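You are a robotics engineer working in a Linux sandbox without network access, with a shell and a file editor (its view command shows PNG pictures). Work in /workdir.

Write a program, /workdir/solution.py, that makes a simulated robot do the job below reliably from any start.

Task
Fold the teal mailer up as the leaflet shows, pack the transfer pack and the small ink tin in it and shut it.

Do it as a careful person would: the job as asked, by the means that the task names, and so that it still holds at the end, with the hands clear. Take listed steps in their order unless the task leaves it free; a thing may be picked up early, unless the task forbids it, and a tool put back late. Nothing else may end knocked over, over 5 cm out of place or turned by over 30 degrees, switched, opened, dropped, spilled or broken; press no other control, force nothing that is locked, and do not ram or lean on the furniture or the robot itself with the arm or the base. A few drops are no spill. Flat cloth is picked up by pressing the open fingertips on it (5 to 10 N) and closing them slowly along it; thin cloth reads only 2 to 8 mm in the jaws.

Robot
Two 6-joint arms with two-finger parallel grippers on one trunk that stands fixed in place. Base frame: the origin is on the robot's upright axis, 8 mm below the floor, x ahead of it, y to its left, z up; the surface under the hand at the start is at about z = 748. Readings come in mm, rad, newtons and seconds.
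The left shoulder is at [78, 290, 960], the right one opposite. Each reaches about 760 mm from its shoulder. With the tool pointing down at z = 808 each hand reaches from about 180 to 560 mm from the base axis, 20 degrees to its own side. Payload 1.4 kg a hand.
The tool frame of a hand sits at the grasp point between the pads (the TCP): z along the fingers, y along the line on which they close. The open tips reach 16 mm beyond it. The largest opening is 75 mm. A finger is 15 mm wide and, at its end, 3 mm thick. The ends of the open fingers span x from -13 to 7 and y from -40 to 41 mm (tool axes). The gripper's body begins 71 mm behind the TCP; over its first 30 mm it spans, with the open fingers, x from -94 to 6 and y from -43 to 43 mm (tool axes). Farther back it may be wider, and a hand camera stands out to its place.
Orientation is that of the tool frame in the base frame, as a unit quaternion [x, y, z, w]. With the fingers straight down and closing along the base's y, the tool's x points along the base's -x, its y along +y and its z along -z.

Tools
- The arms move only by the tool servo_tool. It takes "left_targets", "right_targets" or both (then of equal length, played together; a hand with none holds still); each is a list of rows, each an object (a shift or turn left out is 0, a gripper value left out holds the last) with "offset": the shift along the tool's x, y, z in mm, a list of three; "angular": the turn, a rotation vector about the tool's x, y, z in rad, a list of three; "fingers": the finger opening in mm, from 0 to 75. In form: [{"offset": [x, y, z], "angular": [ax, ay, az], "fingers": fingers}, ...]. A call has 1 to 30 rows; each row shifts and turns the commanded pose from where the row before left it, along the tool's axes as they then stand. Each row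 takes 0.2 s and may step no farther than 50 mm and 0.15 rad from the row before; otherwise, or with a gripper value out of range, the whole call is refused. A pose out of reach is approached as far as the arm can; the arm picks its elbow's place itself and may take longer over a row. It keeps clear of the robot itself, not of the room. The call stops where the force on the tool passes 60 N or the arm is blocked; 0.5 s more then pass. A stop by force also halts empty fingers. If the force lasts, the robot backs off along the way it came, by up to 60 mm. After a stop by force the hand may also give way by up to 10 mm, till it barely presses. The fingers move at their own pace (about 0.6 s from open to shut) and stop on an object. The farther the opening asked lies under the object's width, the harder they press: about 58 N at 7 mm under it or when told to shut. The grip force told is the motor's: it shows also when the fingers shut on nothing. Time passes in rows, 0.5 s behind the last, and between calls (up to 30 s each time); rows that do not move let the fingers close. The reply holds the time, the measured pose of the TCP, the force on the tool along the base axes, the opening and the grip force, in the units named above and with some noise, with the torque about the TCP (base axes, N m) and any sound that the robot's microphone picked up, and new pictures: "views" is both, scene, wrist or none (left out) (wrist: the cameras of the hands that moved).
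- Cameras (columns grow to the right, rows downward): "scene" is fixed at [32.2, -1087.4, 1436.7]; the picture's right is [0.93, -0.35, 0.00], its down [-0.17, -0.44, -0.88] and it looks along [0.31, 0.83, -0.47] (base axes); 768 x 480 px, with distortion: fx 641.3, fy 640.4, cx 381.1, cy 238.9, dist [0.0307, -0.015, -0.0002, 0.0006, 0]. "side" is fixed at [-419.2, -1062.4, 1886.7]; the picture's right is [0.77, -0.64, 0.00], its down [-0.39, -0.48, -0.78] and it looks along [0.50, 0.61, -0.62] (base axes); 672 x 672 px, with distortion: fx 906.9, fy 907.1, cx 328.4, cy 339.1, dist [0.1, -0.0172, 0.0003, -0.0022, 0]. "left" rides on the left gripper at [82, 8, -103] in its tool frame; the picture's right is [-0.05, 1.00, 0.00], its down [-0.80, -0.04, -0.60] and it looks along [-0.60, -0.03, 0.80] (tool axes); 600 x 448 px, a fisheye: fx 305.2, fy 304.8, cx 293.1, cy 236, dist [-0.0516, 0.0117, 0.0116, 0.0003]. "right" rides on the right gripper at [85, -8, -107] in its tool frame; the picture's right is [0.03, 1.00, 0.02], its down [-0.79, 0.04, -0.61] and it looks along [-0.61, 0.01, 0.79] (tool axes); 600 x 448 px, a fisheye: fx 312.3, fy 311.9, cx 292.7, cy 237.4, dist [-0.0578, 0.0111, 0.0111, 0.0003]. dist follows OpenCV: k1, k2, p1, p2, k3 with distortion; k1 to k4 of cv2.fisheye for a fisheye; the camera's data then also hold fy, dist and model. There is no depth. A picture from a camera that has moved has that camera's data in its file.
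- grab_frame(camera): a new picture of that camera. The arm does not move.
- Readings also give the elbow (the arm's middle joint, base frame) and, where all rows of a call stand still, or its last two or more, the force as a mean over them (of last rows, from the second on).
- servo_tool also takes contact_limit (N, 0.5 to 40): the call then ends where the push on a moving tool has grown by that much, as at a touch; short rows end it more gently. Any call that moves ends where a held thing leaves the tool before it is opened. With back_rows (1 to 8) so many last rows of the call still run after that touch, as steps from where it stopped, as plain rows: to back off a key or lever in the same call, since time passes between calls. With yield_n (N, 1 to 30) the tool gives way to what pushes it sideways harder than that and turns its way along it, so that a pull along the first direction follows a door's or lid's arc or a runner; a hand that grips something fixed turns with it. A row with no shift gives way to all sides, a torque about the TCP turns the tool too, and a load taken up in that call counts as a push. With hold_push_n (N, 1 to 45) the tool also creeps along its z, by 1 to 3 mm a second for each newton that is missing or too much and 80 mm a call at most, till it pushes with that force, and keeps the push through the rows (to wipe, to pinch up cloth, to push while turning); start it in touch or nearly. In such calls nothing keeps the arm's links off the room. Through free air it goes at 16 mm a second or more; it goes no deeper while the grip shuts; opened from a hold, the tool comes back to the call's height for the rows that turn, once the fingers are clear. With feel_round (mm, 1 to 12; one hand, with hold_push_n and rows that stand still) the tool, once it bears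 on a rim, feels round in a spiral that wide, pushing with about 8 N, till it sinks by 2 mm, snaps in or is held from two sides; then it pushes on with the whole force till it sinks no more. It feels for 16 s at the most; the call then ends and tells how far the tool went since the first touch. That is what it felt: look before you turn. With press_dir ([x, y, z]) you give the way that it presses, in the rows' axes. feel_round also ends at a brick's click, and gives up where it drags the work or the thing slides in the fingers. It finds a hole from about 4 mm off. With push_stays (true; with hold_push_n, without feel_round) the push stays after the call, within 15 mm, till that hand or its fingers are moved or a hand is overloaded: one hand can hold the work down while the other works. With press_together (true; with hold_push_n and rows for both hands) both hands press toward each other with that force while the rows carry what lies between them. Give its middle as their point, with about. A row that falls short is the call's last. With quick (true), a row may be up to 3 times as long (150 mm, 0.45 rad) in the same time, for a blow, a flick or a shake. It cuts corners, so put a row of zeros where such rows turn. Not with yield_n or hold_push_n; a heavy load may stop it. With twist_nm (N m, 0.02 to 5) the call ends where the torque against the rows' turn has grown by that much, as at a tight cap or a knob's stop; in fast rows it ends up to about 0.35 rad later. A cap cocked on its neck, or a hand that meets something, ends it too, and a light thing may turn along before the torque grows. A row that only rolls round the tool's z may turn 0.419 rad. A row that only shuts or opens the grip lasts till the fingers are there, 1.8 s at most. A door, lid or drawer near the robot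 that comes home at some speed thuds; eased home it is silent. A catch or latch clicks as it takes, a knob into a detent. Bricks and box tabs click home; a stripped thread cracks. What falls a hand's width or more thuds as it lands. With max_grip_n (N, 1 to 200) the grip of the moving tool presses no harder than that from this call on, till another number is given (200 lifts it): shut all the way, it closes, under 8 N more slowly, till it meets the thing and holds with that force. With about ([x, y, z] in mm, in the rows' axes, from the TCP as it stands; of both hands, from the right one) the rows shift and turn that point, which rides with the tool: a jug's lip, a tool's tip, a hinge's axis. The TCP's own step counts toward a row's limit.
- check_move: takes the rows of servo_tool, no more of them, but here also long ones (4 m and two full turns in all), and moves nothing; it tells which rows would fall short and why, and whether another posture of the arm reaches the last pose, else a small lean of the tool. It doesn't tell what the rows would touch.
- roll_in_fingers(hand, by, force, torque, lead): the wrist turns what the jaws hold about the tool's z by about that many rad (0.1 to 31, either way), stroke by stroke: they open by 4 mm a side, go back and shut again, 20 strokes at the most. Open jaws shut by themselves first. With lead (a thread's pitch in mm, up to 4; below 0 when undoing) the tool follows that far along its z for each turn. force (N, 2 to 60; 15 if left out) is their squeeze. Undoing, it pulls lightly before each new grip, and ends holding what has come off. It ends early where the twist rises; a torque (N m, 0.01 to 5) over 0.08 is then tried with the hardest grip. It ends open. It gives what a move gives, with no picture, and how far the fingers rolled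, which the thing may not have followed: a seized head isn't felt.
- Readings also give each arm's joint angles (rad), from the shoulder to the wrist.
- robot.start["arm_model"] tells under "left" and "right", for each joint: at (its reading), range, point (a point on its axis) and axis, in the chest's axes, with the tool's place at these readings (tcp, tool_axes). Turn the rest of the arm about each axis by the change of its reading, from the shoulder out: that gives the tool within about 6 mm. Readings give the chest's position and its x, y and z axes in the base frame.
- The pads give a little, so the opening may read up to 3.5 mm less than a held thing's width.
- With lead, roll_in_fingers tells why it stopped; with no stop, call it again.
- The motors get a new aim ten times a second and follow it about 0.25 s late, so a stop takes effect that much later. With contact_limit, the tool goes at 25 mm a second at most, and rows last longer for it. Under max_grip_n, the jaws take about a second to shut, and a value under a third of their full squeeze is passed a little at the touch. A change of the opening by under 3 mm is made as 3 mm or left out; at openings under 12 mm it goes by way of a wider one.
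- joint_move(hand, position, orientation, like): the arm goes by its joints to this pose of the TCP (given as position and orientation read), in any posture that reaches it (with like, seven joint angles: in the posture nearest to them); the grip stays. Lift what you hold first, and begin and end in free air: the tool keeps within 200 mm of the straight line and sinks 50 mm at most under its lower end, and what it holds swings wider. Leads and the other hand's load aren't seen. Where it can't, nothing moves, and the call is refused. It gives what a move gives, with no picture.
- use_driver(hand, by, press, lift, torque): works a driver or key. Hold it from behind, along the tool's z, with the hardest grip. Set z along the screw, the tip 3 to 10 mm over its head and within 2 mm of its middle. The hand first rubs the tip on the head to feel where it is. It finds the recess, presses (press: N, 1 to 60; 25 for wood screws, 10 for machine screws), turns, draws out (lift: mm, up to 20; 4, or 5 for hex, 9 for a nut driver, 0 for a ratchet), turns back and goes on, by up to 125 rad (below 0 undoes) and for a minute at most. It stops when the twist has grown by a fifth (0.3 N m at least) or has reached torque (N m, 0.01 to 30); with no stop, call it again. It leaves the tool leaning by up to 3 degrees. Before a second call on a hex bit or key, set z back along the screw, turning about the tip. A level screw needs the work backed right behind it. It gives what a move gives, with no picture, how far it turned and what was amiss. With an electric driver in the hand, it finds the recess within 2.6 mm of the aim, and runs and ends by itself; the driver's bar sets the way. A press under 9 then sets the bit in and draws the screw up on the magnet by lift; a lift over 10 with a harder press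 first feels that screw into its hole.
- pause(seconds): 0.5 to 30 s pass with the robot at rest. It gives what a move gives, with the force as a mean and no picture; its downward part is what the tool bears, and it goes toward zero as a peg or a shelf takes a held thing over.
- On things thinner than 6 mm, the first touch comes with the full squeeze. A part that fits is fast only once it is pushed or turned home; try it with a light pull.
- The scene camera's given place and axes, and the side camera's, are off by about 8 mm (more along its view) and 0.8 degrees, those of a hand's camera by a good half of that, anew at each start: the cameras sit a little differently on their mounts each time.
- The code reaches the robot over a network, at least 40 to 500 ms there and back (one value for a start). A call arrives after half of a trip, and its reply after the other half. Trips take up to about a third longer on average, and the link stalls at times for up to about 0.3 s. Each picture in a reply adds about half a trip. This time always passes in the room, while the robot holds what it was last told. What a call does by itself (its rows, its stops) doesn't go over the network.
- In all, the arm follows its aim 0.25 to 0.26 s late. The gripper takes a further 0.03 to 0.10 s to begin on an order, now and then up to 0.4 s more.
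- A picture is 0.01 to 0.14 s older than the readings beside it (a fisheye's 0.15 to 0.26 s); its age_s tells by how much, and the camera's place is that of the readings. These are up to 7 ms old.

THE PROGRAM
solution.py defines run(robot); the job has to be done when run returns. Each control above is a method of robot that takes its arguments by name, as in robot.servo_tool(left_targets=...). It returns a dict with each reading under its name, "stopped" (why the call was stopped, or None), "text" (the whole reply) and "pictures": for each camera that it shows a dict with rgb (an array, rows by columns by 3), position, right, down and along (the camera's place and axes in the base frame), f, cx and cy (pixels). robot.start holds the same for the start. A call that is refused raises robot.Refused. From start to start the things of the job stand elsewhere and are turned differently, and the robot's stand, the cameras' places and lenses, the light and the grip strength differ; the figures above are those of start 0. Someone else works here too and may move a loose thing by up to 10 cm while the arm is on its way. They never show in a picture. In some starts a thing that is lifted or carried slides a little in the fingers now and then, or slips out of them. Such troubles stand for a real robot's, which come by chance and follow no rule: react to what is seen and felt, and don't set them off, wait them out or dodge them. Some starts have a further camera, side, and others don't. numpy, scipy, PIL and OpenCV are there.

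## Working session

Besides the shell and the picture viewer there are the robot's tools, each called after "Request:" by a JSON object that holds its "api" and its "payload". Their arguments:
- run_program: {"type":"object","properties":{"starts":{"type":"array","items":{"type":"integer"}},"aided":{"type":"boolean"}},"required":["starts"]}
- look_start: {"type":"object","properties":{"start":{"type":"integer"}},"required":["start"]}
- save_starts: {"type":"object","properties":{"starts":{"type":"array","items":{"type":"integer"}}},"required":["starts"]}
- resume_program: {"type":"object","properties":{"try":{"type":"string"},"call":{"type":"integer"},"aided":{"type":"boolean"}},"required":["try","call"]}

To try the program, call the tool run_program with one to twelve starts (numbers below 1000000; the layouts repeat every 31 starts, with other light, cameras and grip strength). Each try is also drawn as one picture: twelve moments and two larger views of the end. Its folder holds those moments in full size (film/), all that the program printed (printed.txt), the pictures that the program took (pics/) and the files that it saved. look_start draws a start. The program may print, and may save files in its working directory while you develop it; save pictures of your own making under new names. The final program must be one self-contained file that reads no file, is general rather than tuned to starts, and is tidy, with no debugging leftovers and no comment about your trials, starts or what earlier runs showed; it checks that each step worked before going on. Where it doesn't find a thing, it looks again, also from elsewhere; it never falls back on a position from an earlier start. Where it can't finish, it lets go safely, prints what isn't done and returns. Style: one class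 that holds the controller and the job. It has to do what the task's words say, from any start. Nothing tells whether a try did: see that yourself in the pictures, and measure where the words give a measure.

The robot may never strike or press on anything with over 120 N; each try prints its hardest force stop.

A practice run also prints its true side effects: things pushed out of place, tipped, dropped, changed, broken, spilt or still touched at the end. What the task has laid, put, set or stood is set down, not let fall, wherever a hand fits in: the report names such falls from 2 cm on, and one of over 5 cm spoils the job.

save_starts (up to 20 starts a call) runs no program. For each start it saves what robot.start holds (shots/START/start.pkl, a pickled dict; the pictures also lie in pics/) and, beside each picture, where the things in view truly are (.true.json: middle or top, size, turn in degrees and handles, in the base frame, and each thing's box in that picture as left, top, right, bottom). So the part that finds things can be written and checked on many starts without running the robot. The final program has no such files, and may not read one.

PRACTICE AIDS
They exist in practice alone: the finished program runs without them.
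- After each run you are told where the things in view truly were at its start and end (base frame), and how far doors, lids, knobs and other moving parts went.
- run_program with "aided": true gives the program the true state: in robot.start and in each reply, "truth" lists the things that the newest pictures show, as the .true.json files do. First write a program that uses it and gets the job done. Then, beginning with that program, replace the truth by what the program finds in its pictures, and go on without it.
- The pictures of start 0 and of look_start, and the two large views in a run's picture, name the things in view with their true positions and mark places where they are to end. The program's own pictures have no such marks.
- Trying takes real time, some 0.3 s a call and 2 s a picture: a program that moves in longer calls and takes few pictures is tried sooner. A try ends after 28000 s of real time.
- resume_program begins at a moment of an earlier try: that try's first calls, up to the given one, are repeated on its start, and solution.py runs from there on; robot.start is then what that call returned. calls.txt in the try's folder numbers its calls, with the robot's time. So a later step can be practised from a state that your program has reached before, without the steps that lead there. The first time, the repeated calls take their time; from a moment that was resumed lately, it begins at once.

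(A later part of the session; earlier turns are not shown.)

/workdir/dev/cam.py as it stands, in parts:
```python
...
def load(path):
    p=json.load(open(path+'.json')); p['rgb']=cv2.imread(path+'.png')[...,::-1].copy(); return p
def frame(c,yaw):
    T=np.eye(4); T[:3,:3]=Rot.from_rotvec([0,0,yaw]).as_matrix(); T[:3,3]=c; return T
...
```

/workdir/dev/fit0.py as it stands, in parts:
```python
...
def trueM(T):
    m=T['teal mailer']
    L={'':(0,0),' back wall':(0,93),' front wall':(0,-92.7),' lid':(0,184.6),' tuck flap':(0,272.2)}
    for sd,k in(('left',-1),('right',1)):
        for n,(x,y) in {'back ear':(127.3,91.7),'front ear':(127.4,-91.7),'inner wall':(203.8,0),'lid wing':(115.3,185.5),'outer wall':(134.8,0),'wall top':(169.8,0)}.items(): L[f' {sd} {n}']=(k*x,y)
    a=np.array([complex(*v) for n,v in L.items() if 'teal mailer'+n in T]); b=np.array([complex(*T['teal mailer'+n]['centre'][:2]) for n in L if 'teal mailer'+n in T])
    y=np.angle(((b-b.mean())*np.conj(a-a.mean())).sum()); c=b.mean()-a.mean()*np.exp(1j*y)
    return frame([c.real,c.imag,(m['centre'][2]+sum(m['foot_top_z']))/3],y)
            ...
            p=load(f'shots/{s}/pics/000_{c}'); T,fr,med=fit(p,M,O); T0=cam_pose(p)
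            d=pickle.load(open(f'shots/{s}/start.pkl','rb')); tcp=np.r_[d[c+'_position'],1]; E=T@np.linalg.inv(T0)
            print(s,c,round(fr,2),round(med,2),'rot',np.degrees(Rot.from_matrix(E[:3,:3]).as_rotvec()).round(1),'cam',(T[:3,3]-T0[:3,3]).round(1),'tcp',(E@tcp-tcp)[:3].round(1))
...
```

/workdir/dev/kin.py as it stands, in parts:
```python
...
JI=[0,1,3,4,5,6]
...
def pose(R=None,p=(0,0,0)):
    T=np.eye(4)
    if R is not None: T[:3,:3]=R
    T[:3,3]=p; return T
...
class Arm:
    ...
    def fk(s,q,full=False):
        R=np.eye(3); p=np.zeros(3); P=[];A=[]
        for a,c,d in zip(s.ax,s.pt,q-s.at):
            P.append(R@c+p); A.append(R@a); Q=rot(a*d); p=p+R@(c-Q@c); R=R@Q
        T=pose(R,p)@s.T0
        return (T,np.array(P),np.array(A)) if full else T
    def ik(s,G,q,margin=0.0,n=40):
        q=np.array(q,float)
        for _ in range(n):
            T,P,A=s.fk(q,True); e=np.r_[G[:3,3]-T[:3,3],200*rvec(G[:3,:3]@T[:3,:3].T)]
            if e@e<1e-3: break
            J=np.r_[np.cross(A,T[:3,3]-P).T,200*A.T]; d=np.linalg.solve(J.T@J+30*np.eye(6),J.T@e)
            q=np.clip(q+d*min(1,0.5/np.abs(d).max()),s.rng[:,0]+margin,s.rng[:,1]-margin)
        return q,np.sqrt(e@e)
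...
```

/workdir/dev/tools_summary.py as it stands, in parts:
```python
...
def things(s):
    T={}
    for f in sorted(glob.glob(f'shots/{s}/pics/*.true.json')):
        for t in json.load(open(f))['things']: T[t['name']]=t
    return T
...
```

```bash
cd /workdir; ./L
```

```text
/workdir/runs/009_start8
down |  | box[1. 0. 1.] yaw-82 tilt0 l[-40.3 -91.5   2.1] F[-7. -1. 17.] r[149.3 -88.   10.8] F[ 2. -1.  8.]
push |  | box[2. 0. 1.] yaw-82 tilt0 l[-39.9 -91.5   2. ] F[-6.  0. 16.] r[139.7 -86.1  10.6] F[6. 1. 2.]
12 | Rfe=6 | box[2. 0. 1.] yaw-82 tilt0 l[-39.9 -91.5   2. ] F[-7. -1. 18.] r[139.7 -86.9  16.4] F[ 2. -0. -1.]
60 | Rfe=48 | box[2. 0. 1.] yaw-82 tilt0 l[-39.9 -91.5   2. ] F[-7. -1. 18.] r[119.9 -86.8  53.3] F[6. 0. 3.]
rel | Rfe=21 | box[2. 0. 1.] yaw-82 tilt0 l[-39.8 -91.5   2. ] F[-7. -1. 16.] r[161.2 -89.   26.5] F[-1. -1.  0.]
90 | Rfe=84 | box[2. 0. 1.] yaw-82 tilt0 l[-39.2 -91.5   1.9] F[-7.  1. 17.] r[108.7 -87.9  40.2] F[ 2.  1. -0.]
rel | Rfe=41 | box[2. 0. 1.] yaw-82 tilt0 l[-39.1 -91.5   1.9] F[-6.  0. 16.] r[177.  -87.5  19. ] F[-1. -3.  1.]
90 | Rfe=87 | box[2. 0. 1.] yaw-82 tilt0 l[-39.  -91.4   1.9] F[-6.  0. 17.] r[106.9 -87.3  41.7] F[ 2.  2. -2.]
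rel | Rfe=44 | box[2. 0. 1.] yaw-82 tilt0 l[-38.9 -91.4   1.9] F[-7. -0. 15.] r[176.6 -88.2  17.5] F[-2. -2.  1.]
120 | Rfe=118 | box[2. 0. 1.] yaw-82 tilt0 l[-38.7 -91.4   1.9] F[-7. -0. 17.] r[ 84.8 -87.5  38.6] F[ 2. -1.  2.]
rel | Rfe=60 | box[3. 0. 1.] yaw-82 tilt0 l[-38.8 -91.3   1.7] F[-7. -0. 16.] r[177.6 -86.   18.8] F[0. 1. 0.]
150 | Rfe=149 | box[3. 0. 1.] yaw-82 tilt0 l[-38.5 -91.4   1.7] F[-5.  0. 16.] r[ 67.5 -86.   23.6] F[0. 0. 2.]
rel | Rfe=77 | box[3. 0. 1.] yaw-82 tilt0 l[-38.4 -91.4   1.7] F[-8. -0. 17.] r[176.4 -89.   19.1] F[-2. -3.  1.]
170 | Rfe=171 | box[3. 0. 1.] yaw-82 tilt0 l[-38.2 -91.4   1.7] F[-5.  0. 17.] r[ 62.2 -88.3   9.9] F[ 1. -1.  2.]
rel | Rfe=89 | box[3. 0. 1.] yaw-82 tilt0 l[-38.2 -91.4   2. ] F[-6. -1. 17.] r[177.8 -86.6  18.9] F[-0. -1.  1.]
30s | Rfe=89 | box[4. 0. 1.] yaw-82 tilt0 l[-37.3 -91.6   1.8] F[-6.  0. 15.] r[177.8 -86.5  18.9] F[-1. -0.  1.]
back45 | Rfe=50 | box[4. 0. 1.] yaw-82 tilt0 l[-37.  -91.6   1.8] F[-6.  0. 16.] r[133.4 -85.8  38.4] F[-1. -1.  1.]
rel | Rfe=69 | box[4. 0. 1.] yaw-82 tilt0 l[-36.9 -91.6   1.8] F[-5.  0. 16.] r[ 56.9 -86.3  77.5] F[-0. -0. -0.]
[0, 0, -10] [ 35.4 -53.1   1.7] [ 2.5 -2.3 18.2]
[0, 0, -20] [ 35.3 -53.2   1.3] [ 3.1 -3.  22.8]
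[0, 0, -30] [ 35.1 -53.2   0.9] [ 2.7 -2.5 28. ]
[10, 0, -30] [ 37.6 -52.    1.3] [-0.7  0.7 21.8]
[-10, 0, -30] [ 34.3 -53.7   1.1] [ 5.5 -1.5 27.2]
[0, 0, -30] [ 35.8 -52.7   1.4] [ 2.   0.4 21.3]
[0, 10, -30] [ 36.1 -52.1   1. ] [ 2.  -3.  24.9]
[0, -10, -30] [ 34.9 -53.6   1.4] [ 2.8  3.4 22.2]
[0, 0, -30] [ 35.7 -53.    0.9] [ 2.1 -3.3 26.5]
[0, 0, -20] [ 35.8 -52.7   1.9] [ 1.1  0.8 16.9]
[0, 0, -10] [ 35.5 -52.7   2.2] [-0.3  2.5 11.4]
[0, 0, 10] [ 35.5 -52.5   3.1] [-1.7  4.3 -0.9]
UNREACH right 18.9 [0.52, 1.21, 0.57, 1.39, 1.55, 0.43]
UNREACH right 43.2 [0.51, 1.19, 0.57, 1.41, 1.55, 0.41]
UNREACH right 67.8 [0.49, 1.17, 0.57, 1.42, 1.55, 0.4]
UNREACH right 63.2 [0.49, 1.21, 0.57, 1.38, 1.55, 0.4]
UNREACH right 59.4 [0.49, 1.25, 0.57, 1.34, 1.55, 0.4]
UNREACH right 56.4 [0.49, 1.29, 0.57, 1.3, 1.55, 0.4]
UNREACH right 54.3 [0.49, 1.33, 0.57, 1.26, 1.55, 0.4]
UNREACH right 53.1 [0.49, 1.36, 0.57, 1.23, 1.55, 0.4]
[0, 0, -10] [54.7 44.8  1.3] [ 2.1 -5.1 12.2]
UNREACH right 52.7 [0.49, 1.38, 0.57, 1.21, 1.55, 0.4]
[0, 0, -20] [54.6 44.8  1. ] [ 2.5 -4.9 16. ]
UNREACH right 52.5 [0.49, 1.4, 0.57, 1.19, 1.55, 0.4]
[0, 0, -30] [55.  45.   0.6] [ 1.1 -3.6 19. ]
UNREACH right 49.3 [0.48, 1.4, 0.57, 1.2, 1.55, 0.39]
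[10, 0, -30] [56.5 45.3  0.6] [ 0.6 -2.9 17.4]
UNREACH right 55.9 [0.51, 1.4, 0.57, 1.19, 1.55, 0.42]
[-10, 0, -30] [52.7 44.1  0.5] [ 4.3 -0.7 19.2]
UNREACH right 52.5 [0.49, 1.4, 0.57, 1.19, 1.55, 0.4]
[0, 0, -30] [54.5 44.6  0.7] [ 1.  -2.1 17.9]
UNREACH right 61.3 [0.49, 1.4, 0.57, 1.19, 1.55, 0.4]
[0, 10, -30] [55.6 45.   0.6] [ 1.6 -1.8 20. ]
UNREACH right 43.8 [0.5, 1.4, 0.57, 1.2, 1.55, 0.41]
[0, -10, -30] [53.7 44.1  0.8] [ 1.9 -0.3 18.8]
UNREACH right 52.6 [0.49, 1.4, 0.57, 1.2, 1.55, 0.4]
[0, 0, -30] [55.1 44.9  0.6] [ 1.9 -2.8 18.4]
UNREACH right 52.7 [0.49, 1.38, 0.57, 1.21, 1.55, 0.4]
[0, 0, -20] [54.2 44.7  1.8] [ 0.7  1.1 10.4]
UNREACH right 53.1 [0.49, 1.36, 0.57, 1.23, 1.55, 0.4]
[0, 0, -10] [55.  45.1  2. ] [-1.   3.7  9.1]
UNREACH right 54.3 [0.49, 1.33, 0.57, 1.27, 1.55, 0.4]
[0, 0, 10] [55.5 45.1  2.7] [-2.1  4.9  0.6]
```

```bash
cd /workdir
python3 - <<'E'
import sys,pickle; sys.path.insert(0,'dev')
from kin import *
np.set_printoptions(suppress=True,linewidth=200,precision=3)
rec=pickle.load(open('runs/009_start8/rec.pkl','rb')); st=pickle.load(open('shots/8/start.pkl','rb'))
k0=set(rec[0][1])
for i,(c,r) in enumerate(rec):
    for k in set(r)-k0:
        if 'mean' not in k: print(i,k,r[k])
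for h,idx in(('right',range(len(rec)-26,len(rec)-15)),('left',[1,2]),('right',[1,3])):
  arm=Arm(st,h)
  for i in idx:
    c,r=rec[i]; Tr=pose(Rot.from_quat(r[h+'_orientation']).as_matrix(),r[h+'_position']); q=arm.ik(Tr,np.array(r[h+'_joint angles'])[JI])[0]; C=c[h].copy()
    if i>10:
        c0,r0=rec[len(rec)-27]; C[:3,3]+=np.array(r0[h+'_position'])-c0[h][:3,3]
    qc=arm.ik(C,q)[0]; T,P,A=arm.fk(q,True); tau=np.cross(A,T[:3,3]-P)@r[h+'_contact_force']/1000+A@r[h+'_ft_torque']
    print(h,i,q-qc,tau)
E
```

```text
25 right hand out of reach, approached as far as the arm can row 2 (row 2: the arm would meet the other arm; short by 12.0 mm and 0.0 rad)
right 27 [ 0.001 -0.053 -0.     0.046  0.002  0.002] [-0.385 -5.301 -1.451  1.586 -0.188 -0.07 ]
right 28 [-0.004 -0.072 -0.011  0.081 -0.008 -0.005] [-0.428 -6.631 -1.772  2.027 -0.242 -0.113]
right 29 [-0.003 -0.091 -0.022  0.119 -0.008 -0.005] [-0.457 -8.55  -2.866  2.076 -0.322 -0.035]
right 30 [ 0.004 -0.06  -0.024  0.102 -0.042  0.012] [ 0.032 -7.188 -3.511  0.875 -0.618  0.129]
right 31 [-0.017 -0.089 -0.009  0.123  0.006 -0.02 ] [-1.327 -8.198 -2.516  2.246  0.196 -0.309]
right 32 [ 0.004 -0.057 -0.027  0.12  -0.004  0.002] [-0.742 -6.845 -2.926  1.183 -0.079 -0.008]
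right 33 [ 0.001 -0.077 -0.02   0.146 -0.032 -0.001] [-0.125 -7.49  -2.18   2.231 -0.468 -0.048]
right 34 [-0.013 -0.056 -0.039  0.105 -0.007 -0.019] [-1.3   -7.447 -3.913  0.683  0.121 -0.207]
right 35 [-0.002 -0.08  -0.026  0.126 -0.018 -0.   ] [-0.075 -8.006 -2.46   2.139 -0.474 -0.066]
right 36 [-0.003 -0.03  -0.015  0.085 -0.02  -0.002] [-0.52  -5.551 -2.557  0.795 -0.137  0.02 ]
right 37 [-0.002 -0.006 -0.011  0.055 -0.019 -0.   ] [-0.323 -4.15  -2.56   0.05  -0.086  0.005]
left 1 [-0.012 -0.07  -0.019  0.081 -0.019 -0.007] [-0.985 -4.983 -1.     0.946 -0.446 -0.043]
left 2 [-0.014 -0.07  -0.017  0.077 -0.023 -0.006] [-1.214 -5.065 -1.444  0.649 -0.368 -0.004]
right 1 [-0.008 -0.036 -0.012  0.041  0.009 -0.01 ] [-0.471 -1.909 -0.385  0.662 -0.227  0.024]
right 3 [-0.023 -0.001 -0.01   0.026  0.039 -0.02 ] [-1.465 -0.642 -0.595 -0.153  0.766 -0.244]
```

```bash
cd /workdir; mkdir -p src; cat > src/p1_geometry.py <<'E'
"""Folds the teal mailer up, packs the transfer pack and the ink tin, and shuts it.

Lengths are in mm, forces in N. The mailer's frame has its origin in the middle
of the floor panel: x along the width, y toward the lid, z up.
"""
import cv2
import numpy as np
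from scipy.optimize import least_squares
from scipy.spatial.transform import Rotation

DEG = np.pi / 180
HANDS = ("left", "right")
UP = np.array([0.0, 0.0, 1.0])


# ------------------------------------------------------------------ poses

def rot(v):
    """Rotation matrix of a rotation vector."""
    v = np.asarray(v, float)
    a = np.sqrt(v @ v)
    if a < 1e-12:
        return np.eye(3)
    x, y, z = v / a
    k = np.array([[0, -z, y], [z, 0, -x], [-y, x, 0]])
    return np.eye(3) + np.sin(a) * k + (1 - np.cos(a)) * k @ k


def rotvec(r):
    v = np.array([r[2, 1] - r[1, 2], r[0, 2] - r[2, 0], r[1, 0] - r[0, 1]]) / 2
    s, c = np.sqrt(v @ v), (r[0, 0] + r[1, 1] + r[2, 2] - 1) / 2
    if s < 1e-3 and c < 0:
        return Rotation.from_matrix(r[:3, :3]).as_rotvec()
    return v * (np.arctan2(s, c) / s if s > 1e-12 else 1)


def pose(r=None, p=(0, 0, 0)):
    t = np.eye(4)
    if r is not None:
        t[:3, :3] = r
    t[:3, 3] = p
    return t


def shift(x=0, y=0, z=0):
    return pose(None, (x, y, z))


def twist(x):
    return pose(rot(x[:3]), x[3:6])


def flat_pose(x, y, z, yaw):
    return pose(rot([0, 0, yaw * DEG]), (x, y, z))


def yaw_of(t):
    return np.arctan2(t[1, 0], t[0, 0]) / DEG


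def inv(t):
    return pose(t[:3, :3].T, -t[:3, :3].T @ t[:3, 3])


def apply(t, p):
    return np.asarray(p, float) @ t[:3, :3].T + t[:3, 3]


def unit(v):
    v = np.asarray(v, float)
    return v / np.maximum(np.linalg.norm(v, axis=-1, keepdims=True), 1e-12)


def wrap(degrees):
    return (degrees + 180) % 360 - 180


def heading(degrees):
    return np.array([np.cos(degrees * DEG), np.sin(degrees * DEG), 0.0])


def blend(a, b, s):
    turn = rot(s * rotvec(a[:3, :3].T @ b[:3, :3]))
    return pose(a[:3, :3] @ turn, a[:3, 3] + s * (b[:3, 3] - a[:3, 3]))


def aim(camera_side, lean=0, lean_to=0):
    """Tool axes: fingers down, the camera toward one heading, the wrist leant toward another."""
    x = heading(camera_side)
    return rot(lean * DEG * heading(lean_to + 90)) @ np.array([x, np.cross(-UP, x), -UP]).T


# ------------------------------------------------------------------ the arms

JOINTS = [0, 1, 3, 4, 5, 6]
TIP = shift(z=16)                                   # from the TCP to the fingers' ends
STIFFNESS = np.array([80, 80, 80, 17, 17, 14]) * 1e3  # N mm per rad
FRICTION_LAG = np.array([0.003, 0.012, 0.006, 0.004, 0.006, 0.006])
LINK_MASS = np.array([1.4, 1.0, 0.47, 0.4, 0.6])
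# An arm's errors: joint offsets (6), sag per N m (4), its mount (6), its camera's mount (6).
ERROR_MEAN = np.r_[np.zeros(6), np.array([0.08, 0.1, 0.65, 0.8]) * DEG, np.zeros(12)]
ERROR_SPREAD = np.r_[[2 * DEG] * 6, np.array([0.07, 0.1, 0.2, 0.4]) * DEG,
                     np.array([0.4, 0.5, 0.01]) * DEG, [4.0, 3.0, 3.0], [0.3 * DEG] * 3, [2.5, 2.5, 5.0]]


def arm_chain(start, hand):
    m, chest = start["arm_model"][hand], np.array(start["chest position"])
    u, _, vt = np.linalg.svd(np.array(m["tool_axes"]).T)
    return {"at": np.array(m["at"])[JOINTS], "range": np.array(m["range"])[JOINTS],
            "point": np.array(m["point"])[JOINTS] + chest, "axis": unit(np.array(m["axis"])[JOINTS]),
            "tip": pose(u @ vt, np.array(m["tcp"]) + chest) @ TIP}


def forward(chain, q):
    """Pose of the fingertips, with a point on and the direction of each joint's axis."""
    r, p, points, axes = np.eye(3), np.zeros(3), [], []
    for axis, point, angle in zip(chain["axis"], chain["point"], q - chain["at"]):
        points.append(r @ point + p)
        axes.append(r @ axis)
        turn = rot(axis * angle)
        p, r = p + r @ (point - turn @ point), r @ turn
    return pose(r, p) @ chain["tip"], np.array(points), np.array(axes)


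def inverse(chain, goal, q, steps=25):
    """Joint angles near q for a fingertip pose, and by how much they miss it."""
    q = np.array(q, float)
    for _ in range(steps):
        t, points, axes = forward(chain, q)
        e = np.r_[goal[:3, 3] - t[:3, 3], 200 * rotvec(goal[:3, :3] @ t[:3, :3].T)]
        if e @ e < 2e-3:
            break
        j = np.r_[np.cross(axes, t[:3, 3] - points).T, 200 * axes.T]
        d = np.linalg.solve(j.T @ j + 10 * np.eye(6), j.T @ e)
        q += d * min(1, 0.5 / max(np.abs(d).max(), 1e-9))
        q[2] = max(q[2], 0.55)
    return q, np.sqrt(e @ e)


def joint_error(chain, errors, q):
    """How far the links stand from the motors' readings: offsets, and sag under their weight."""
    t, p, a = forward(chain, q)
    centres = np.array([(p[1] + p[2]) / 2, (p[2] + p[3]) / 2, (p[3] + p[4]) / 2, p[5], apply(t, [-44, 0, -116])])
    torque = [9.81e-3 * (LINK_MASS[j - 1:] @ (centres[j - 1:] - p[j])) @ [a[j][1], -a[j][0], 0] for j in range(1, 5)]
    return errors[:6] + np.r_[0, errors[6:10] * torque, 0]


def true_tip(chain, errors, q):
    return twist(errors[10:16]) @ forward(chain, q + joint_error(chain, errors, q))[0]


def finger_hull(side, opening):
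    """Corners of one finger in the fingertips' frame."""
    corners = [(7, 0, 0), (-7, 0, 0), (7, 4, 0), (-7, 4, 0), (10, 0, -82), (-60, 0, -82), (-50, 0, -58),
               (10, 22, -62), (10, 22, -82), (-60, 22, -82)]
    return np.array([(x, side * (y + opening / 2), z) for x, y, z in corners], float)


def arm_balls(chain, q):
    """Balls (x, y, z, radius) that cover an arm from the elbow to the root of the fingers."""
    t, p, a = forward(chain, q)
    body = [(x, y, -96, 24) for x in (-10, -44, -78) for y in (-28, 28)]
    body += [(-44, 0, -130, 33), (-44, 0, -165, 33), (-44, 0, -195, 35), (15, 0, -130, 12), (50, 0, -130, 12)]
    body = np.array(body + [(93, 0, -130, 24)], float)
    links = [(*(p[3] + s * (p[2] - p[3])), 40) for s in np.linspace(0, 1, 7)] + [(*p[4], 42)]
    return np.r_[links, np.c_[apply(t, body[:, :3]), body[:, 3]]]


# ------------------------------------------------------------------ the mailer

HALF_CARD = 1.5
FLOOR_X, FLOOR_Y = 103.2, 61.4
WALL, EAR_X, WING_X, LID = 63.0, 99.8, 92.0, 119.7


def die_line():
    """The blank's panels: name -> (parent, point on the crease, crease direction, outline)."""
    def both(half):
        return half + [(-x, y) for x, y in half[::-1]]

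    panels = {
        "floor": (None, (0, 0), (1, 0), both([(103.2, -61.4), (103.2, 61.4)])),
        "front": ("floor", (0, -61.4), (-1, 0), both([(99.8, -124.4), (99.8, -61.4)])),
        "back": ("floor", (0, 61.4), (1, 0), both([(99.8, 61.4), (99.8, 124.5)])),
        "lid": ("back", (0, 124.5), (1, 0), both([(92, 124.5), (92, 244.2)])),
        "tuck": ("lid", (0, 244.2), (1, 0), both([(88.5, 244.2), (88.5, 284), (84, 296), (72, 301)])),
    }
    ear = [(99.8, 64.5), (153, 64.5), (157, 68), (157, 106.5), (131, 120), (99.8, 122.5)]
    beside = {
        "outer": ("floor", 103.2, [(103.2, -61.4), (166.2, -61.4), (166.2, 61.4), (103.2, 61.4)]),
        "top": ("outer", 166.2, [(166.2, -58), (172.9, -58), (172.9, 58), (166.2, 58)]),
        "inner": ("top", 172.9, [(172.9, -58), (234, -55), (234, 55), (172.9, 58)]),
        "front ear": ("front", 99.8, [(x, -y) for x, y in ear[::-1]]),
        "back ear": ("back", 99.8, ear),
        "wing": ("lid", 92, [(92, 128), (105, 132), (118, 141.5), (132, 157), (146.5, 178), (146.5, 220), (92, 238)]),
    }
    for side, s in (("left", -1), ("right", 1)):
        for name, (parent, crease, outline) in beside.items():
            parent = f"{side} {parent}" if parent in beside else parent
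            panels[f"{side} {name}"] = (parent, (s * crease, 0), (0, -s), [(s * x, y) for x, y in outline[::s]])
    return {name: (parent, np.array([*point, 0.0]), np.array([*axis, 0.0]), np.array(outline, float))
            for name, (parent, point, axis, outline) in panels.items()}


PANELS = die_line()


def panel_poses(floor, angles):
    """For each panel, the pose that takes it from the flat blank to where it stands."""
    poses = {"floor": floor}
    for name, (parent, point, axis, _) in PANELS.items():
        if parent:
            r = rot(axis * angles[name] * DEG)
            poses[name] = poses[parent] @ pose(r, point - r @ point)
    return poses


def edge_samples(step=5.0):
    """Points along all panels' edges, in the flat blank: panel number, point, outward direction."""
    rows = []
    for k, (_, _, _, outline) in enumerate(PANELS.values()):
        for a, b in zip(outline, np.roll(outline, -1, 0)):
            length, t = np.linalg.norm(b - a), unit(b - a)
            if length > 10:
                rows += [(k, *(a + t * s), 0, t[1], -t[0], 0) for s in np.linspace(3, length - 3, int(length / step))]
    rows = np.array(rows)
    notch = (np.abs(rows[:, 1]) < 13) & (rows[:, 2] < -120)
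    tab = (np.abs(rows[:, 1]) > 233) & (np.abs(np.abs(rows[:, 2]) - 31.5) < 12)
    rows = rows[~notch & ~tab]
    return rows[:, 0].astype(int), rows[:, 1:4], rows[:, 4:7]


EDGE_PANEL, EDGE_POINT, EDGE_OUT = edge_samples()


def card_depth(poses, eye, points):
    """Where the rays from the eye through the points first meet card, as a share of the way."""
    depth = np.full(len(points), np.inf)
    for name, t in poses.items():
        outline = PANELS[name][3]
        o, d = apply(inv(t), eye), (points - eye) @ t[:3, :3]
        s = (np.sign(o[2]) * HALF_CARD - o[2]) / np.where(np.abs(d[:, 2]) < 1e-6, 1e-6, d[:, 2])
        hit = o[:2] + s[:, None] * d[:, :2]
        along = np.roll(outline, -1, 0) - outline
        out = np.c_[along[:, 1], -along[:, 0]]
        inside = (hit @ out.T <= (outline * out).sum(1)).all(1) & (s > 0)
        depth = np.where(inside, np.minimum(depth, s), depth)
    return depth
E
cat > src/p2_vision.py <<'E'


# ------------------------------------------------------------------ pictures

def camera_pose(picture):
    u, _, vt = np.linalg.svd(np.array([picture["right"], picture["down"], picture["along"]], float).T)
    return pose(u @ vt, picture["position"])


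def project(view, points, camera=None):
    c = apply(inv(view["pose"] if camera is None else camera), points)
    d = view["dist"]
    if view["model"] == "fisheye":
        r = np.maximum(np.hypot(c[..., 0], c[..., 1]), 1e-9)
        angle = np.arctan2(r, c[..., 2])
        a2 = np.minimum(angle, 1.4) ** 2
        scale = angle * (1 + a2 * (d[0] + a2 * (d[1] + a2 * (d[2] + a2 * d[3])))) / r
        x, y = c[..., 0] * scale, c[..., 1] * scale
    else:
        z = np.maximum(c[..., 2], 1.0)
        a, b = c[..., 0] / z, c[..., 1] / z
        r2 = np.minimum(a * a + b * b, 1.5)
        k = 1 + r2 * (d[0] + r2 * (d[1] + r2 * d[4]))
        x = a * k + 2 * d[2] * a * b + d[3] * (r2 + 2 * a * a)
        y = b * k + d[2] * (r2 + 2 * b * b) + 2 * d[3] * a * b
    return np.clip(np.stack([view["f"] * x + view["cx"], view["fy"] * y + view["cy"]], -1), -1e4, 1e4)


def sample(image, uv):
    """Values of an image at an array of pixel positions; zero outside it."""
    grid = uv.astype(np.float32).reshape(len(uv), -1, 2)
    return cv2.remap(image, grid[..., 0], grid[..., 1], cv2.INTER_LINEAR).reshape(uv.shape[:-1] + image.shape[2:])


def make_view(picture, camera, hulls=(), balls=()):
    """A picture ready for measuring: its colours, its tealness, and where the robot doesn't hide it."""
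    view = {k: picture[k] for k in ("f", "fy", "cx", "cy", "dist", "model")}
    rgb = cv2.GaussianBlur(picture["rgb"].astype(np.float32), (0, 0), 0.7)
    chroma = rgb[..., 1] + rgb[..., 2] - 2 * rgb[..., 0]
    view.update(pose=camera, rgb=rgb, chroma=chroma, teal=chroma / (rgb.sum(-1) + 20))
    clear = np.zeros(rgb.shape[:2], np.uint8)
    clear[3:-3, 3:-3] = 1
    if view["model"] == "fisheye":
        rows, columns = np.indices(clear.shape)
        clear[np.hypot(columns - view["cx"], rows - view["cy"]) > 1.02 * view["f"]] = 0
    for hull in hulls:
        dense = np.concatenate([(s * hull[:, None] + (1 - s) * hull[None]).reshape(-1, 3) for s in (0.25, 0.5)])
        cv2.fillConvexPoly(clear, cv2.convexHull(project(view, dense).astype(np.int32)), 0)
    for *centre, radius in balls:
        ahead = apply(inv(camera), centre)
        if ahead[2] > 0:
            u, v = project(view, centre)
            cv2.circle(clear, (int(u), int(v)), int(view["f"] * np.arcsin(min(1, radius / np.linalg.norm(ahead)))), 0, -1)
    view["clear"] = cv2.erode(clear, np.ones((11, 11), np.uint8)).astype(np.float32)
    return view


def outline_in(view, poses):
    """The edge samples that should show against the room: numbers, points in the blank, pixels, normals."""
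    eye = view["pose"][:3, 3]
    t = np.array(list(poses.values()))[EDGE_PANEL]
    facing = (unit(eye - np.einsum("nij,nj->ni", t[:, :3, :3], EDGE_POINT) - t[:, :3, 3]) * t[:, :3, 2]).sum(1)
    local = EDGE_POINT + np.sign(facing)[:, None] * HALF_CARD * UP
    points = np.einsum("nij,nj->ni", t[:, :3, :3], local) + t[:, :3, 3]
    out = np.einsum("nij,nj->ni", t[:, :3, :3], EDGE_OUT)
    along = np.cross(t[:, :3, 2], out)
    aside = unit(np.cross(along, points - eye))
    aside *= np.sign((aside * out).sum(1))[:, None] * np.linalg.norm(points - eye, axis=1)[:, None] / view["f"]
    shown = (np.abs(facing) > 0.12) & (card_depth(poses, eye, points - 2.5 * aside) < np.inf)
    for beyond in (points + 0.7 * aside, points + 3 * aside + 2 * unit(aside)):
        shown &= card_depth(poses, eye, beyond) == np.inf
    uv = project(view, points)
    tangent = project(view, points + along) - uv
    normal = unit(np.c_[tangent[:, 1], -tangent[:, 0]])
    normal *= np.sign(((project(view, points + aside) - uv) * normal).sum(1))[:, None]
    numbers = np.flatnonzero(shown & (sample(view["clear"], uv) > 0.99))
    return numbers, local[numbers], uv[numbers], normal[numbers]


def find_edges(view, uv, normal, reach):
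    """Along each normal, the offset in pixels to where the teal ends; NaN where it doesn't."""
    s = np.arange(-reach - 3, reach + 3.01, 0.5)
    grid = uv[:, None] + s[None, :, None] * normal[:, None]
    teal, chroma, clear = (sample(view[k], grid) for k in ("teal", "chroma", "clear"))
    drop = chroma[:, 5:-7] - chroma[:, 7:-5]
    ends = (teal[:, :-12] > 0.2) & (teal[:, 12:] < 0.45 * teal[:, :-12]) & (clear[:, 12:] > 0.99)
    score = drop * ends * (1 - 0.5 * np.abs(s[6:-6]) / reach)
    rows, k = np.arange(len(uv)), np.clip(score.argmax(1), 1, drop.shape[1] - 2)
    a, b, c = drop[rows, k - 1], drop[rows, k], drop[rows, k + 1]
    offset = s[k + 6] + 0.25 * np.clip((a - c) / np.minimum(a - 2 * b + c, -1e-3), -2, 2)
    return np.where(score[rows, k] > 3, offset, np.nan)


def fit_mailer(views, floor, angles, spread, loose=None, slack=(0.25, 0.8), reaches=(12, 8, 5, 3, 2)):
    """Pulls the model's outline onto the pictures' edges.

    spread: how far the floor may be off (x, y, z, yaw); loose: the same for creases, by name;
    slack: the same for each camera (degrees, mm).
    """
    loose = loose or {}
    own = 4 + len(loose)
    sigma = np.r_[spread, list(loose.values()), np.tile([slack[0] * DEG] * 3 + [slack[1]] * 3 + [0.3], len(views))]

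    def state(z):
        x = z * sigma
        bent = {**angles, **{name: angles[name] + a for name, a in zip(loose, x[4:own])}}
        rest = x[own:].reshape(-1, 7)
        return floor @ flat_pose(*x[:4]), bent, [v["pose"] @ twist(r) for v, r in zip(views, rest)], rest[:, 6]

    def misses(z, found):
        where, bent, cameras, bleed = state(z)
        poses = np.array(list(panel_poses(where, bent).values()))
        parts = []
        for view, camera, b, (numbers, local, target, normal) in zip(views, cameras, bleed, found):
            t = poses[EDGE_PANEL[numbers]]
            points = np.einsum("nij,nj->ni", t[:, :3, :3], local) + t[:, :3, 3]
            parts.append(((project(view, points, camera) - target) * normal).sum(1) + b)
        return np.concatenate(parts)

    z, eye = np.zeros(len(sigma)), np.eye(len(sigma))
    for reach in reaches:
        where, bent, cameras, _ = state(z)
        poses, found, expected = panel_poses(where, bent), [], []
        for view, camera in zip(views, cameras):
            numbers, local, uv, normal = outline_in({**view, "pose": camera}, poses)
            offset = find_edges(view, uv, normal, reach) if len(uv) else np.zeros(0)
            ok = np.isfinite(offset)
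            found.append((numbers[ok], local[ok], uv[ok] + offset[ok, None] * normal[ok], normal[ok]))
            expected.append(numbers)
        scale = max(0.7, reach / 4)
        for _ in range(3):
            r = misses(z, found)
            j = np.array([(misses(z + 1e-3 * e, found) - r) / 1e-3 for e in eye]).T
            step = np.zeros(len(z))
            for _ in range(4):
                w = 1 / (scale ** 2 + (r + j @ step) ** 2) / 2
                information = j.T @ (j * w[:, None]) + eye
                step = -np.linalg.solve(information, j.T @ (w * r) + z)
            z = z + step
    where, bent, cameras, _ = state(z)
    matched = np.concatenate([f[0] for f in found])[np.abs(misses(z, found)) < 1.6]
    hits, due = (np.bincount(EDGE_PANEL[n], minlength=len(PANELS)) for n in (matched, np.concatenate(expected)))
    covariance = np.linalg.inv(information) * np.outer(sigma, sigma)
    return {"floor": where, "angles": bent, "cameras": cameras, "covariance": covariance,
            "hits": dict(zip(PANELS, hits)), "due": dict(zip(PANELS, due)),
            "count": hits.sum(), "share": hits.sum() / max(due.sum(), 1)}


def table_grid(z, cell):
    """Points of the table's plane in front of the robot, rows along x and columns along y."""
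    x, y = np.meshgrid(np.arange(0, 1100, cell), np.arange(-850, 750, cell), indexing="ij")
    return np.stack([x, y, np.full(x.shape, z)], -1)


def search_blank(view, z):
    """The flat blank's best rough place in a picture, and how much of it is seen there (0 to 1)."""
    cell, half = 6.0, 54
    grid = table_grid(z, cell)
    uv = project(view, grid)
    teal, bright = sample(view["teal"], uv), sample(view["rgb"], uv).sum(-1)
    evidence = np.where(teal > 0.24, 1.0, np.where(bright > 230, -1.0, -0.2)) * (sample(view["clear"], uv) > 0.99)
    evidence = np.pad(evidence.astype(np.float32), half)
    best = (0.0, None)
    for yaw in range(0, 360, 4):
        shape = np.zeros((2 * half + 1,) * 2, np.float32)
        for _, _, _, outline in PANELS.values():
            corners = outline @ rot([0, 0, yaw * DEG])[:2, :2].T / cell + half
            cv2.fillConvexPoly(shape, np.round(corners[:, ::-1] * 16).astype(np.int32), 1.0, shift=4)
        _, score, _, (column, row) = cv2.minMaxLoc(cv2.matchTemplate(evidence, shape / shape.sum(), cv2.TM_CCORR))
        if score > best[0]:
            best = (score, flat_pose(*grid[row, column], yaw))
    return best[::-1]


def sight_blank(view, floor, rough):
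    """The camera's pose in the flat blank's frame, with a weight matrix; None if the blank doesn't fit."""
    fit = fit_mailer([view], floor, dict.fromkeys(PANELS, 0.0), [1e-3] * 4, slack=(4, 25),
                     reaches=(30, 22, 14, 8, 5, 3, 2, 2) if rough else (16, 10, 5, 3, 2, 2))
    if fit["count"] < 70 or fit["share"] < 0.65:
        return None
    covariance = fit["covariance"][4:10, 4:10] + np.diag([(0.15 * DEG) ** 2] * 3 + [0.7 ** 2] * 3)
    return inv(floor) @ fit["cameras"][0], np.linalg.cholesky(np.linalg.inv(covariance)).T
E
cat > dev/mk.sh <<'E'
#!/bin/bash
cd /workdir; cat src/p*.py > dev/core.py
E
chmod +x dev/mk.sh; dev/mk.sh
cat > dev/c5.py <<'E'
import sys,pickle,time
from core import *
from fit0 import trueM
np.set_printoptions(suppress=True,linewidth=200,precision=2)
ims=[]
for run in sys.argv[1:]:
  st,data=pickle.load(open(f'runs/{run}/data.pkl','rb')); M=trueM({t['name']:t for t in st['truth']})
  for h in HANDS:
    ch=arm_chain(st,h); S=[]; t0=time.time(); Dd=[d for d in data if d['h']==h]
    rd=lambda r:pose(Rotation.from_quat(r[h+'_orientation']).as_matrix(),r[h+'_position'])@TIP
    Xs=[inv(rd(d['r']))@camera_pose(d['r']['pictures'][h]) for d in Dd]; X=pose(Rotation.from_matrix([x[:3,:3] for x in Xs]).mean().as_matrix(),np.mean([x[:3,3] for x in Xs],0))
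    for i,d in enumerate(Dd):
        r=d['r']; p=r['pictures'][h]; T=camera_pose(p)@inv(X); q=inverse(ch,T,np.array(r[h+'_joint angles'])[JOINTS])[0]
        v=make_view(p,camera_pose(p),[apply(T,finger_hull(s,r[h+'_gripper_width'])) for s in(-1,1)],arm_balls(ch,q)[:-3])
        F,sc=search_blank(v,742) if i<6 else (M,0)
        o=sight_blank(v,F,True)
        if i<2: ims.append((p['rgb']*(0.5+0.5*v['clear'][...,None]))[...,::-1]+(1-v['clear'][...,None])*[0,0,60])
        if o and q[2]>.6: S.append((q,*o))
        else: print('miss',i,sc,end=';')
    def res(z):
        c=ERROR_MEAN+ERROR_SPREAD*z; r=[]
        for q,C,W in S:
            E=inv(M@C)@true_tip(ch,c,q)@X@twist(c[16:]); r.append(W@np.r_[rotvec(E),E[:3,3]])
        return np.r_[np.ravel(r),z]
    t1=time.time(); o=least_squares(res,np.zeros(22)); c=ERROR_MEAN+ERROR_SPREAD*o.x
    e=np.array([(true_tip(ch,c,q)-M@C@inv(X@twist(c[16:])))[:3,3] for q,C,W in S])
    print(run,h,len(S),round(t1-t0),np.sqrt((o.fun[:-22].reshape(-1,6)**2).mean(0)),'tip',np.sqrt((e**2).mean(0)),np.median(abs(e),0),'\n',o.x)
cv2.imwrite('v/a.png',np.hstack(ims[:3]).astype(np.uint8))
E
python3 dev/c5.py 004_start8 004_start25
```

```text
miss 4 0.4369175434112549;004_start8 left 35 6 [0.66 0.91 0.94 1.14 1.05 0.9 ] tip [1.05 0.92 0.82] [0.66 0.73 0.52] 
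 [-0.13  0.09 -0.4   0.9  -0.61 -0.1  -0.67  0.85  0.09  0.    0.46 -1.15 -0.05  4.26  2.   -1.12 -0.73  0.1  -0.1   0.71 -0.54  1.58]
miss 1 0.48941412568092346;miss 2 0.3307001292705536;004_start8 right 34 6 [0.75 0.82 1.1  1.3  0.97 0.73] tip [0.96 1.17 0.66] [0.6  0.81 0.35] 
 [ 0.04 -0.02 -0.13 -1.19  0.44 -1.1  -0.38 -0.15  0.18  0.39 -0.03 -1.58  0.01  0.75  1.02 -0.31  0.17  0.5   0.22  0.14 -0.47 -0.8 ]
miss 29 0;004_start25 left 35 6 [0.82 0.78 1.   0.97 0.99 0.83] tip [0.94 0.75 0.7 ] [0.57 0.47 0.44] 
 [-0.27 -0.26  0.02 -0.42 -0.57  2.44 -0.07 -0.44  0.34  0.57 -0.22 -1.1  -0.01  1.27  0.69 -0.38  0.57  0.85 -0.41  1.84 -1.35 -0.16]
miss 3 0.5282920598983765;miss 22 0;004_start25 right 34 6 [0.77 0.9  1.12 1.02 0.94 0.73] tip [0.85 1.01 0.83] [0.41 0.73 0.39] 
 [-0.11 -0.32  0.14 -0.59 -0.53 -1.12 -0.34 -0.25  0.41  0.4  -0.23 -1.23  0.02  1.93 -0.42 -0.66 -0.05  1.45  0.29  2.25  0.12  0.26]
```

View /workdir/v/a.png

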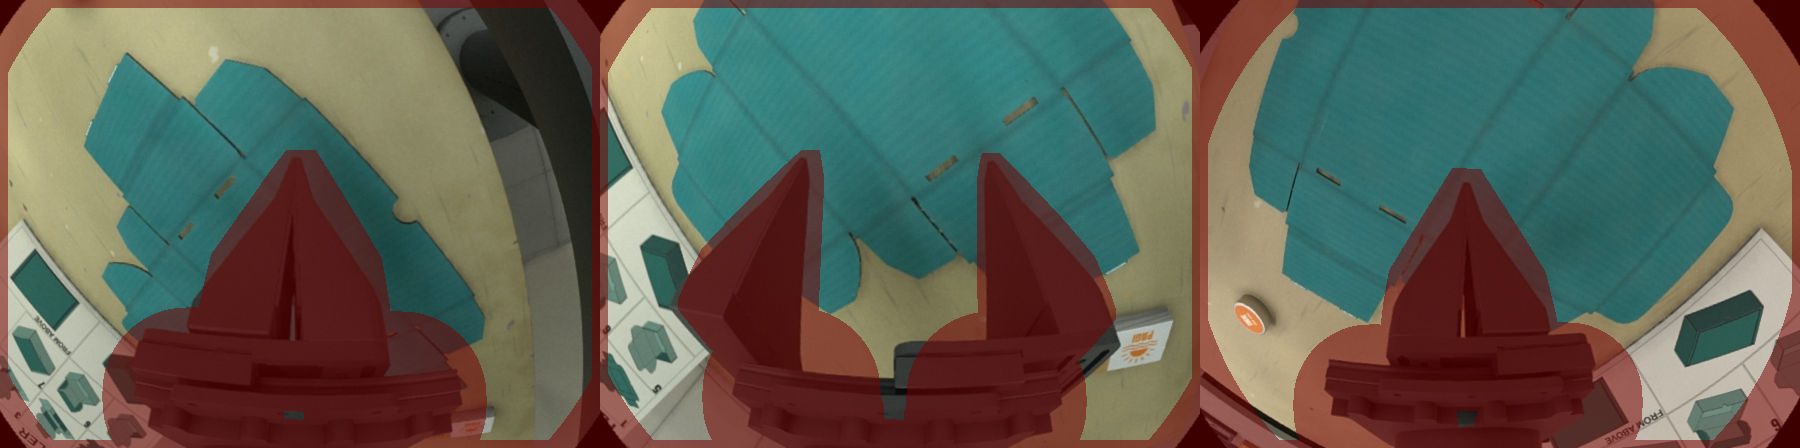

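```bash
cd /workdir; sed -i 's/\[4.0, 3.0, 3.0\], \[0.3/[10.0, 8.0, 6.0], [0.3/' src/p1_geometry.py; dev/mk.sh
cat > dev/m1.py <<'E'
import pickle
from core import *
from fit0 import trueM; from tools_summary import things
ims=[]
for s in range(31):
    st=pickle.load(open(f'shots/{s}/start.pkl','rb')); M=trueM(things(s)); g=table_grid(M[2,3],4.)[:250,30:-45]
    acc=np.zeros(g.shape); W=np.zeros(g.shape[:2])+1e-9; hulls=[];balls={}
    for h in HANDS:
        ch=arm_chain(st,h); hulls+=[apply(ch['tip'],finger_hull(k,75)) for k in(-1,1)]; balls[h]=arm_balls(ch,ch['at'])
    for c,w in(('left',1),('right',1),('scene',.02),('side',.0004)):
        p=st['pictures'][c]; v=make_view(p,camera_pose(p),hulls,np.concatenate([b[:-3] if h==c else b for h,b in balls.items()]))
        o=sight_blank(v,M,True)
        if o: v['pose']=M@o[0]
        uv=project(v,g); k=w*(sample(v['clear'],uv)>.99); acc+=sample(v['rgb'],uv)*k[...,None]; W+=k
    im=(acc/W[...,None])[::-1,::-1,::-1].astype(np.uint8).copy(); px=lambda x,y:(int((g[0,-1,1]-y)/4),int((g[-1,0,0]-x)/4))
    for y in(-300,300): cv2.circle(im,px(60,y),123,(0,0,255),1)
    cv2.putText(im,str(s),(5,20),0,.7,(0,0,255),2); ims.append(im)
ims+=[ims[0]*0]*5
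cv2.imwrite('v/a.png',np.vstack([np.hstack(ims[i:i+6]) for i in range(0,36,6)]))
E
python3 dev/m1.py
```

```text
(no output)
```

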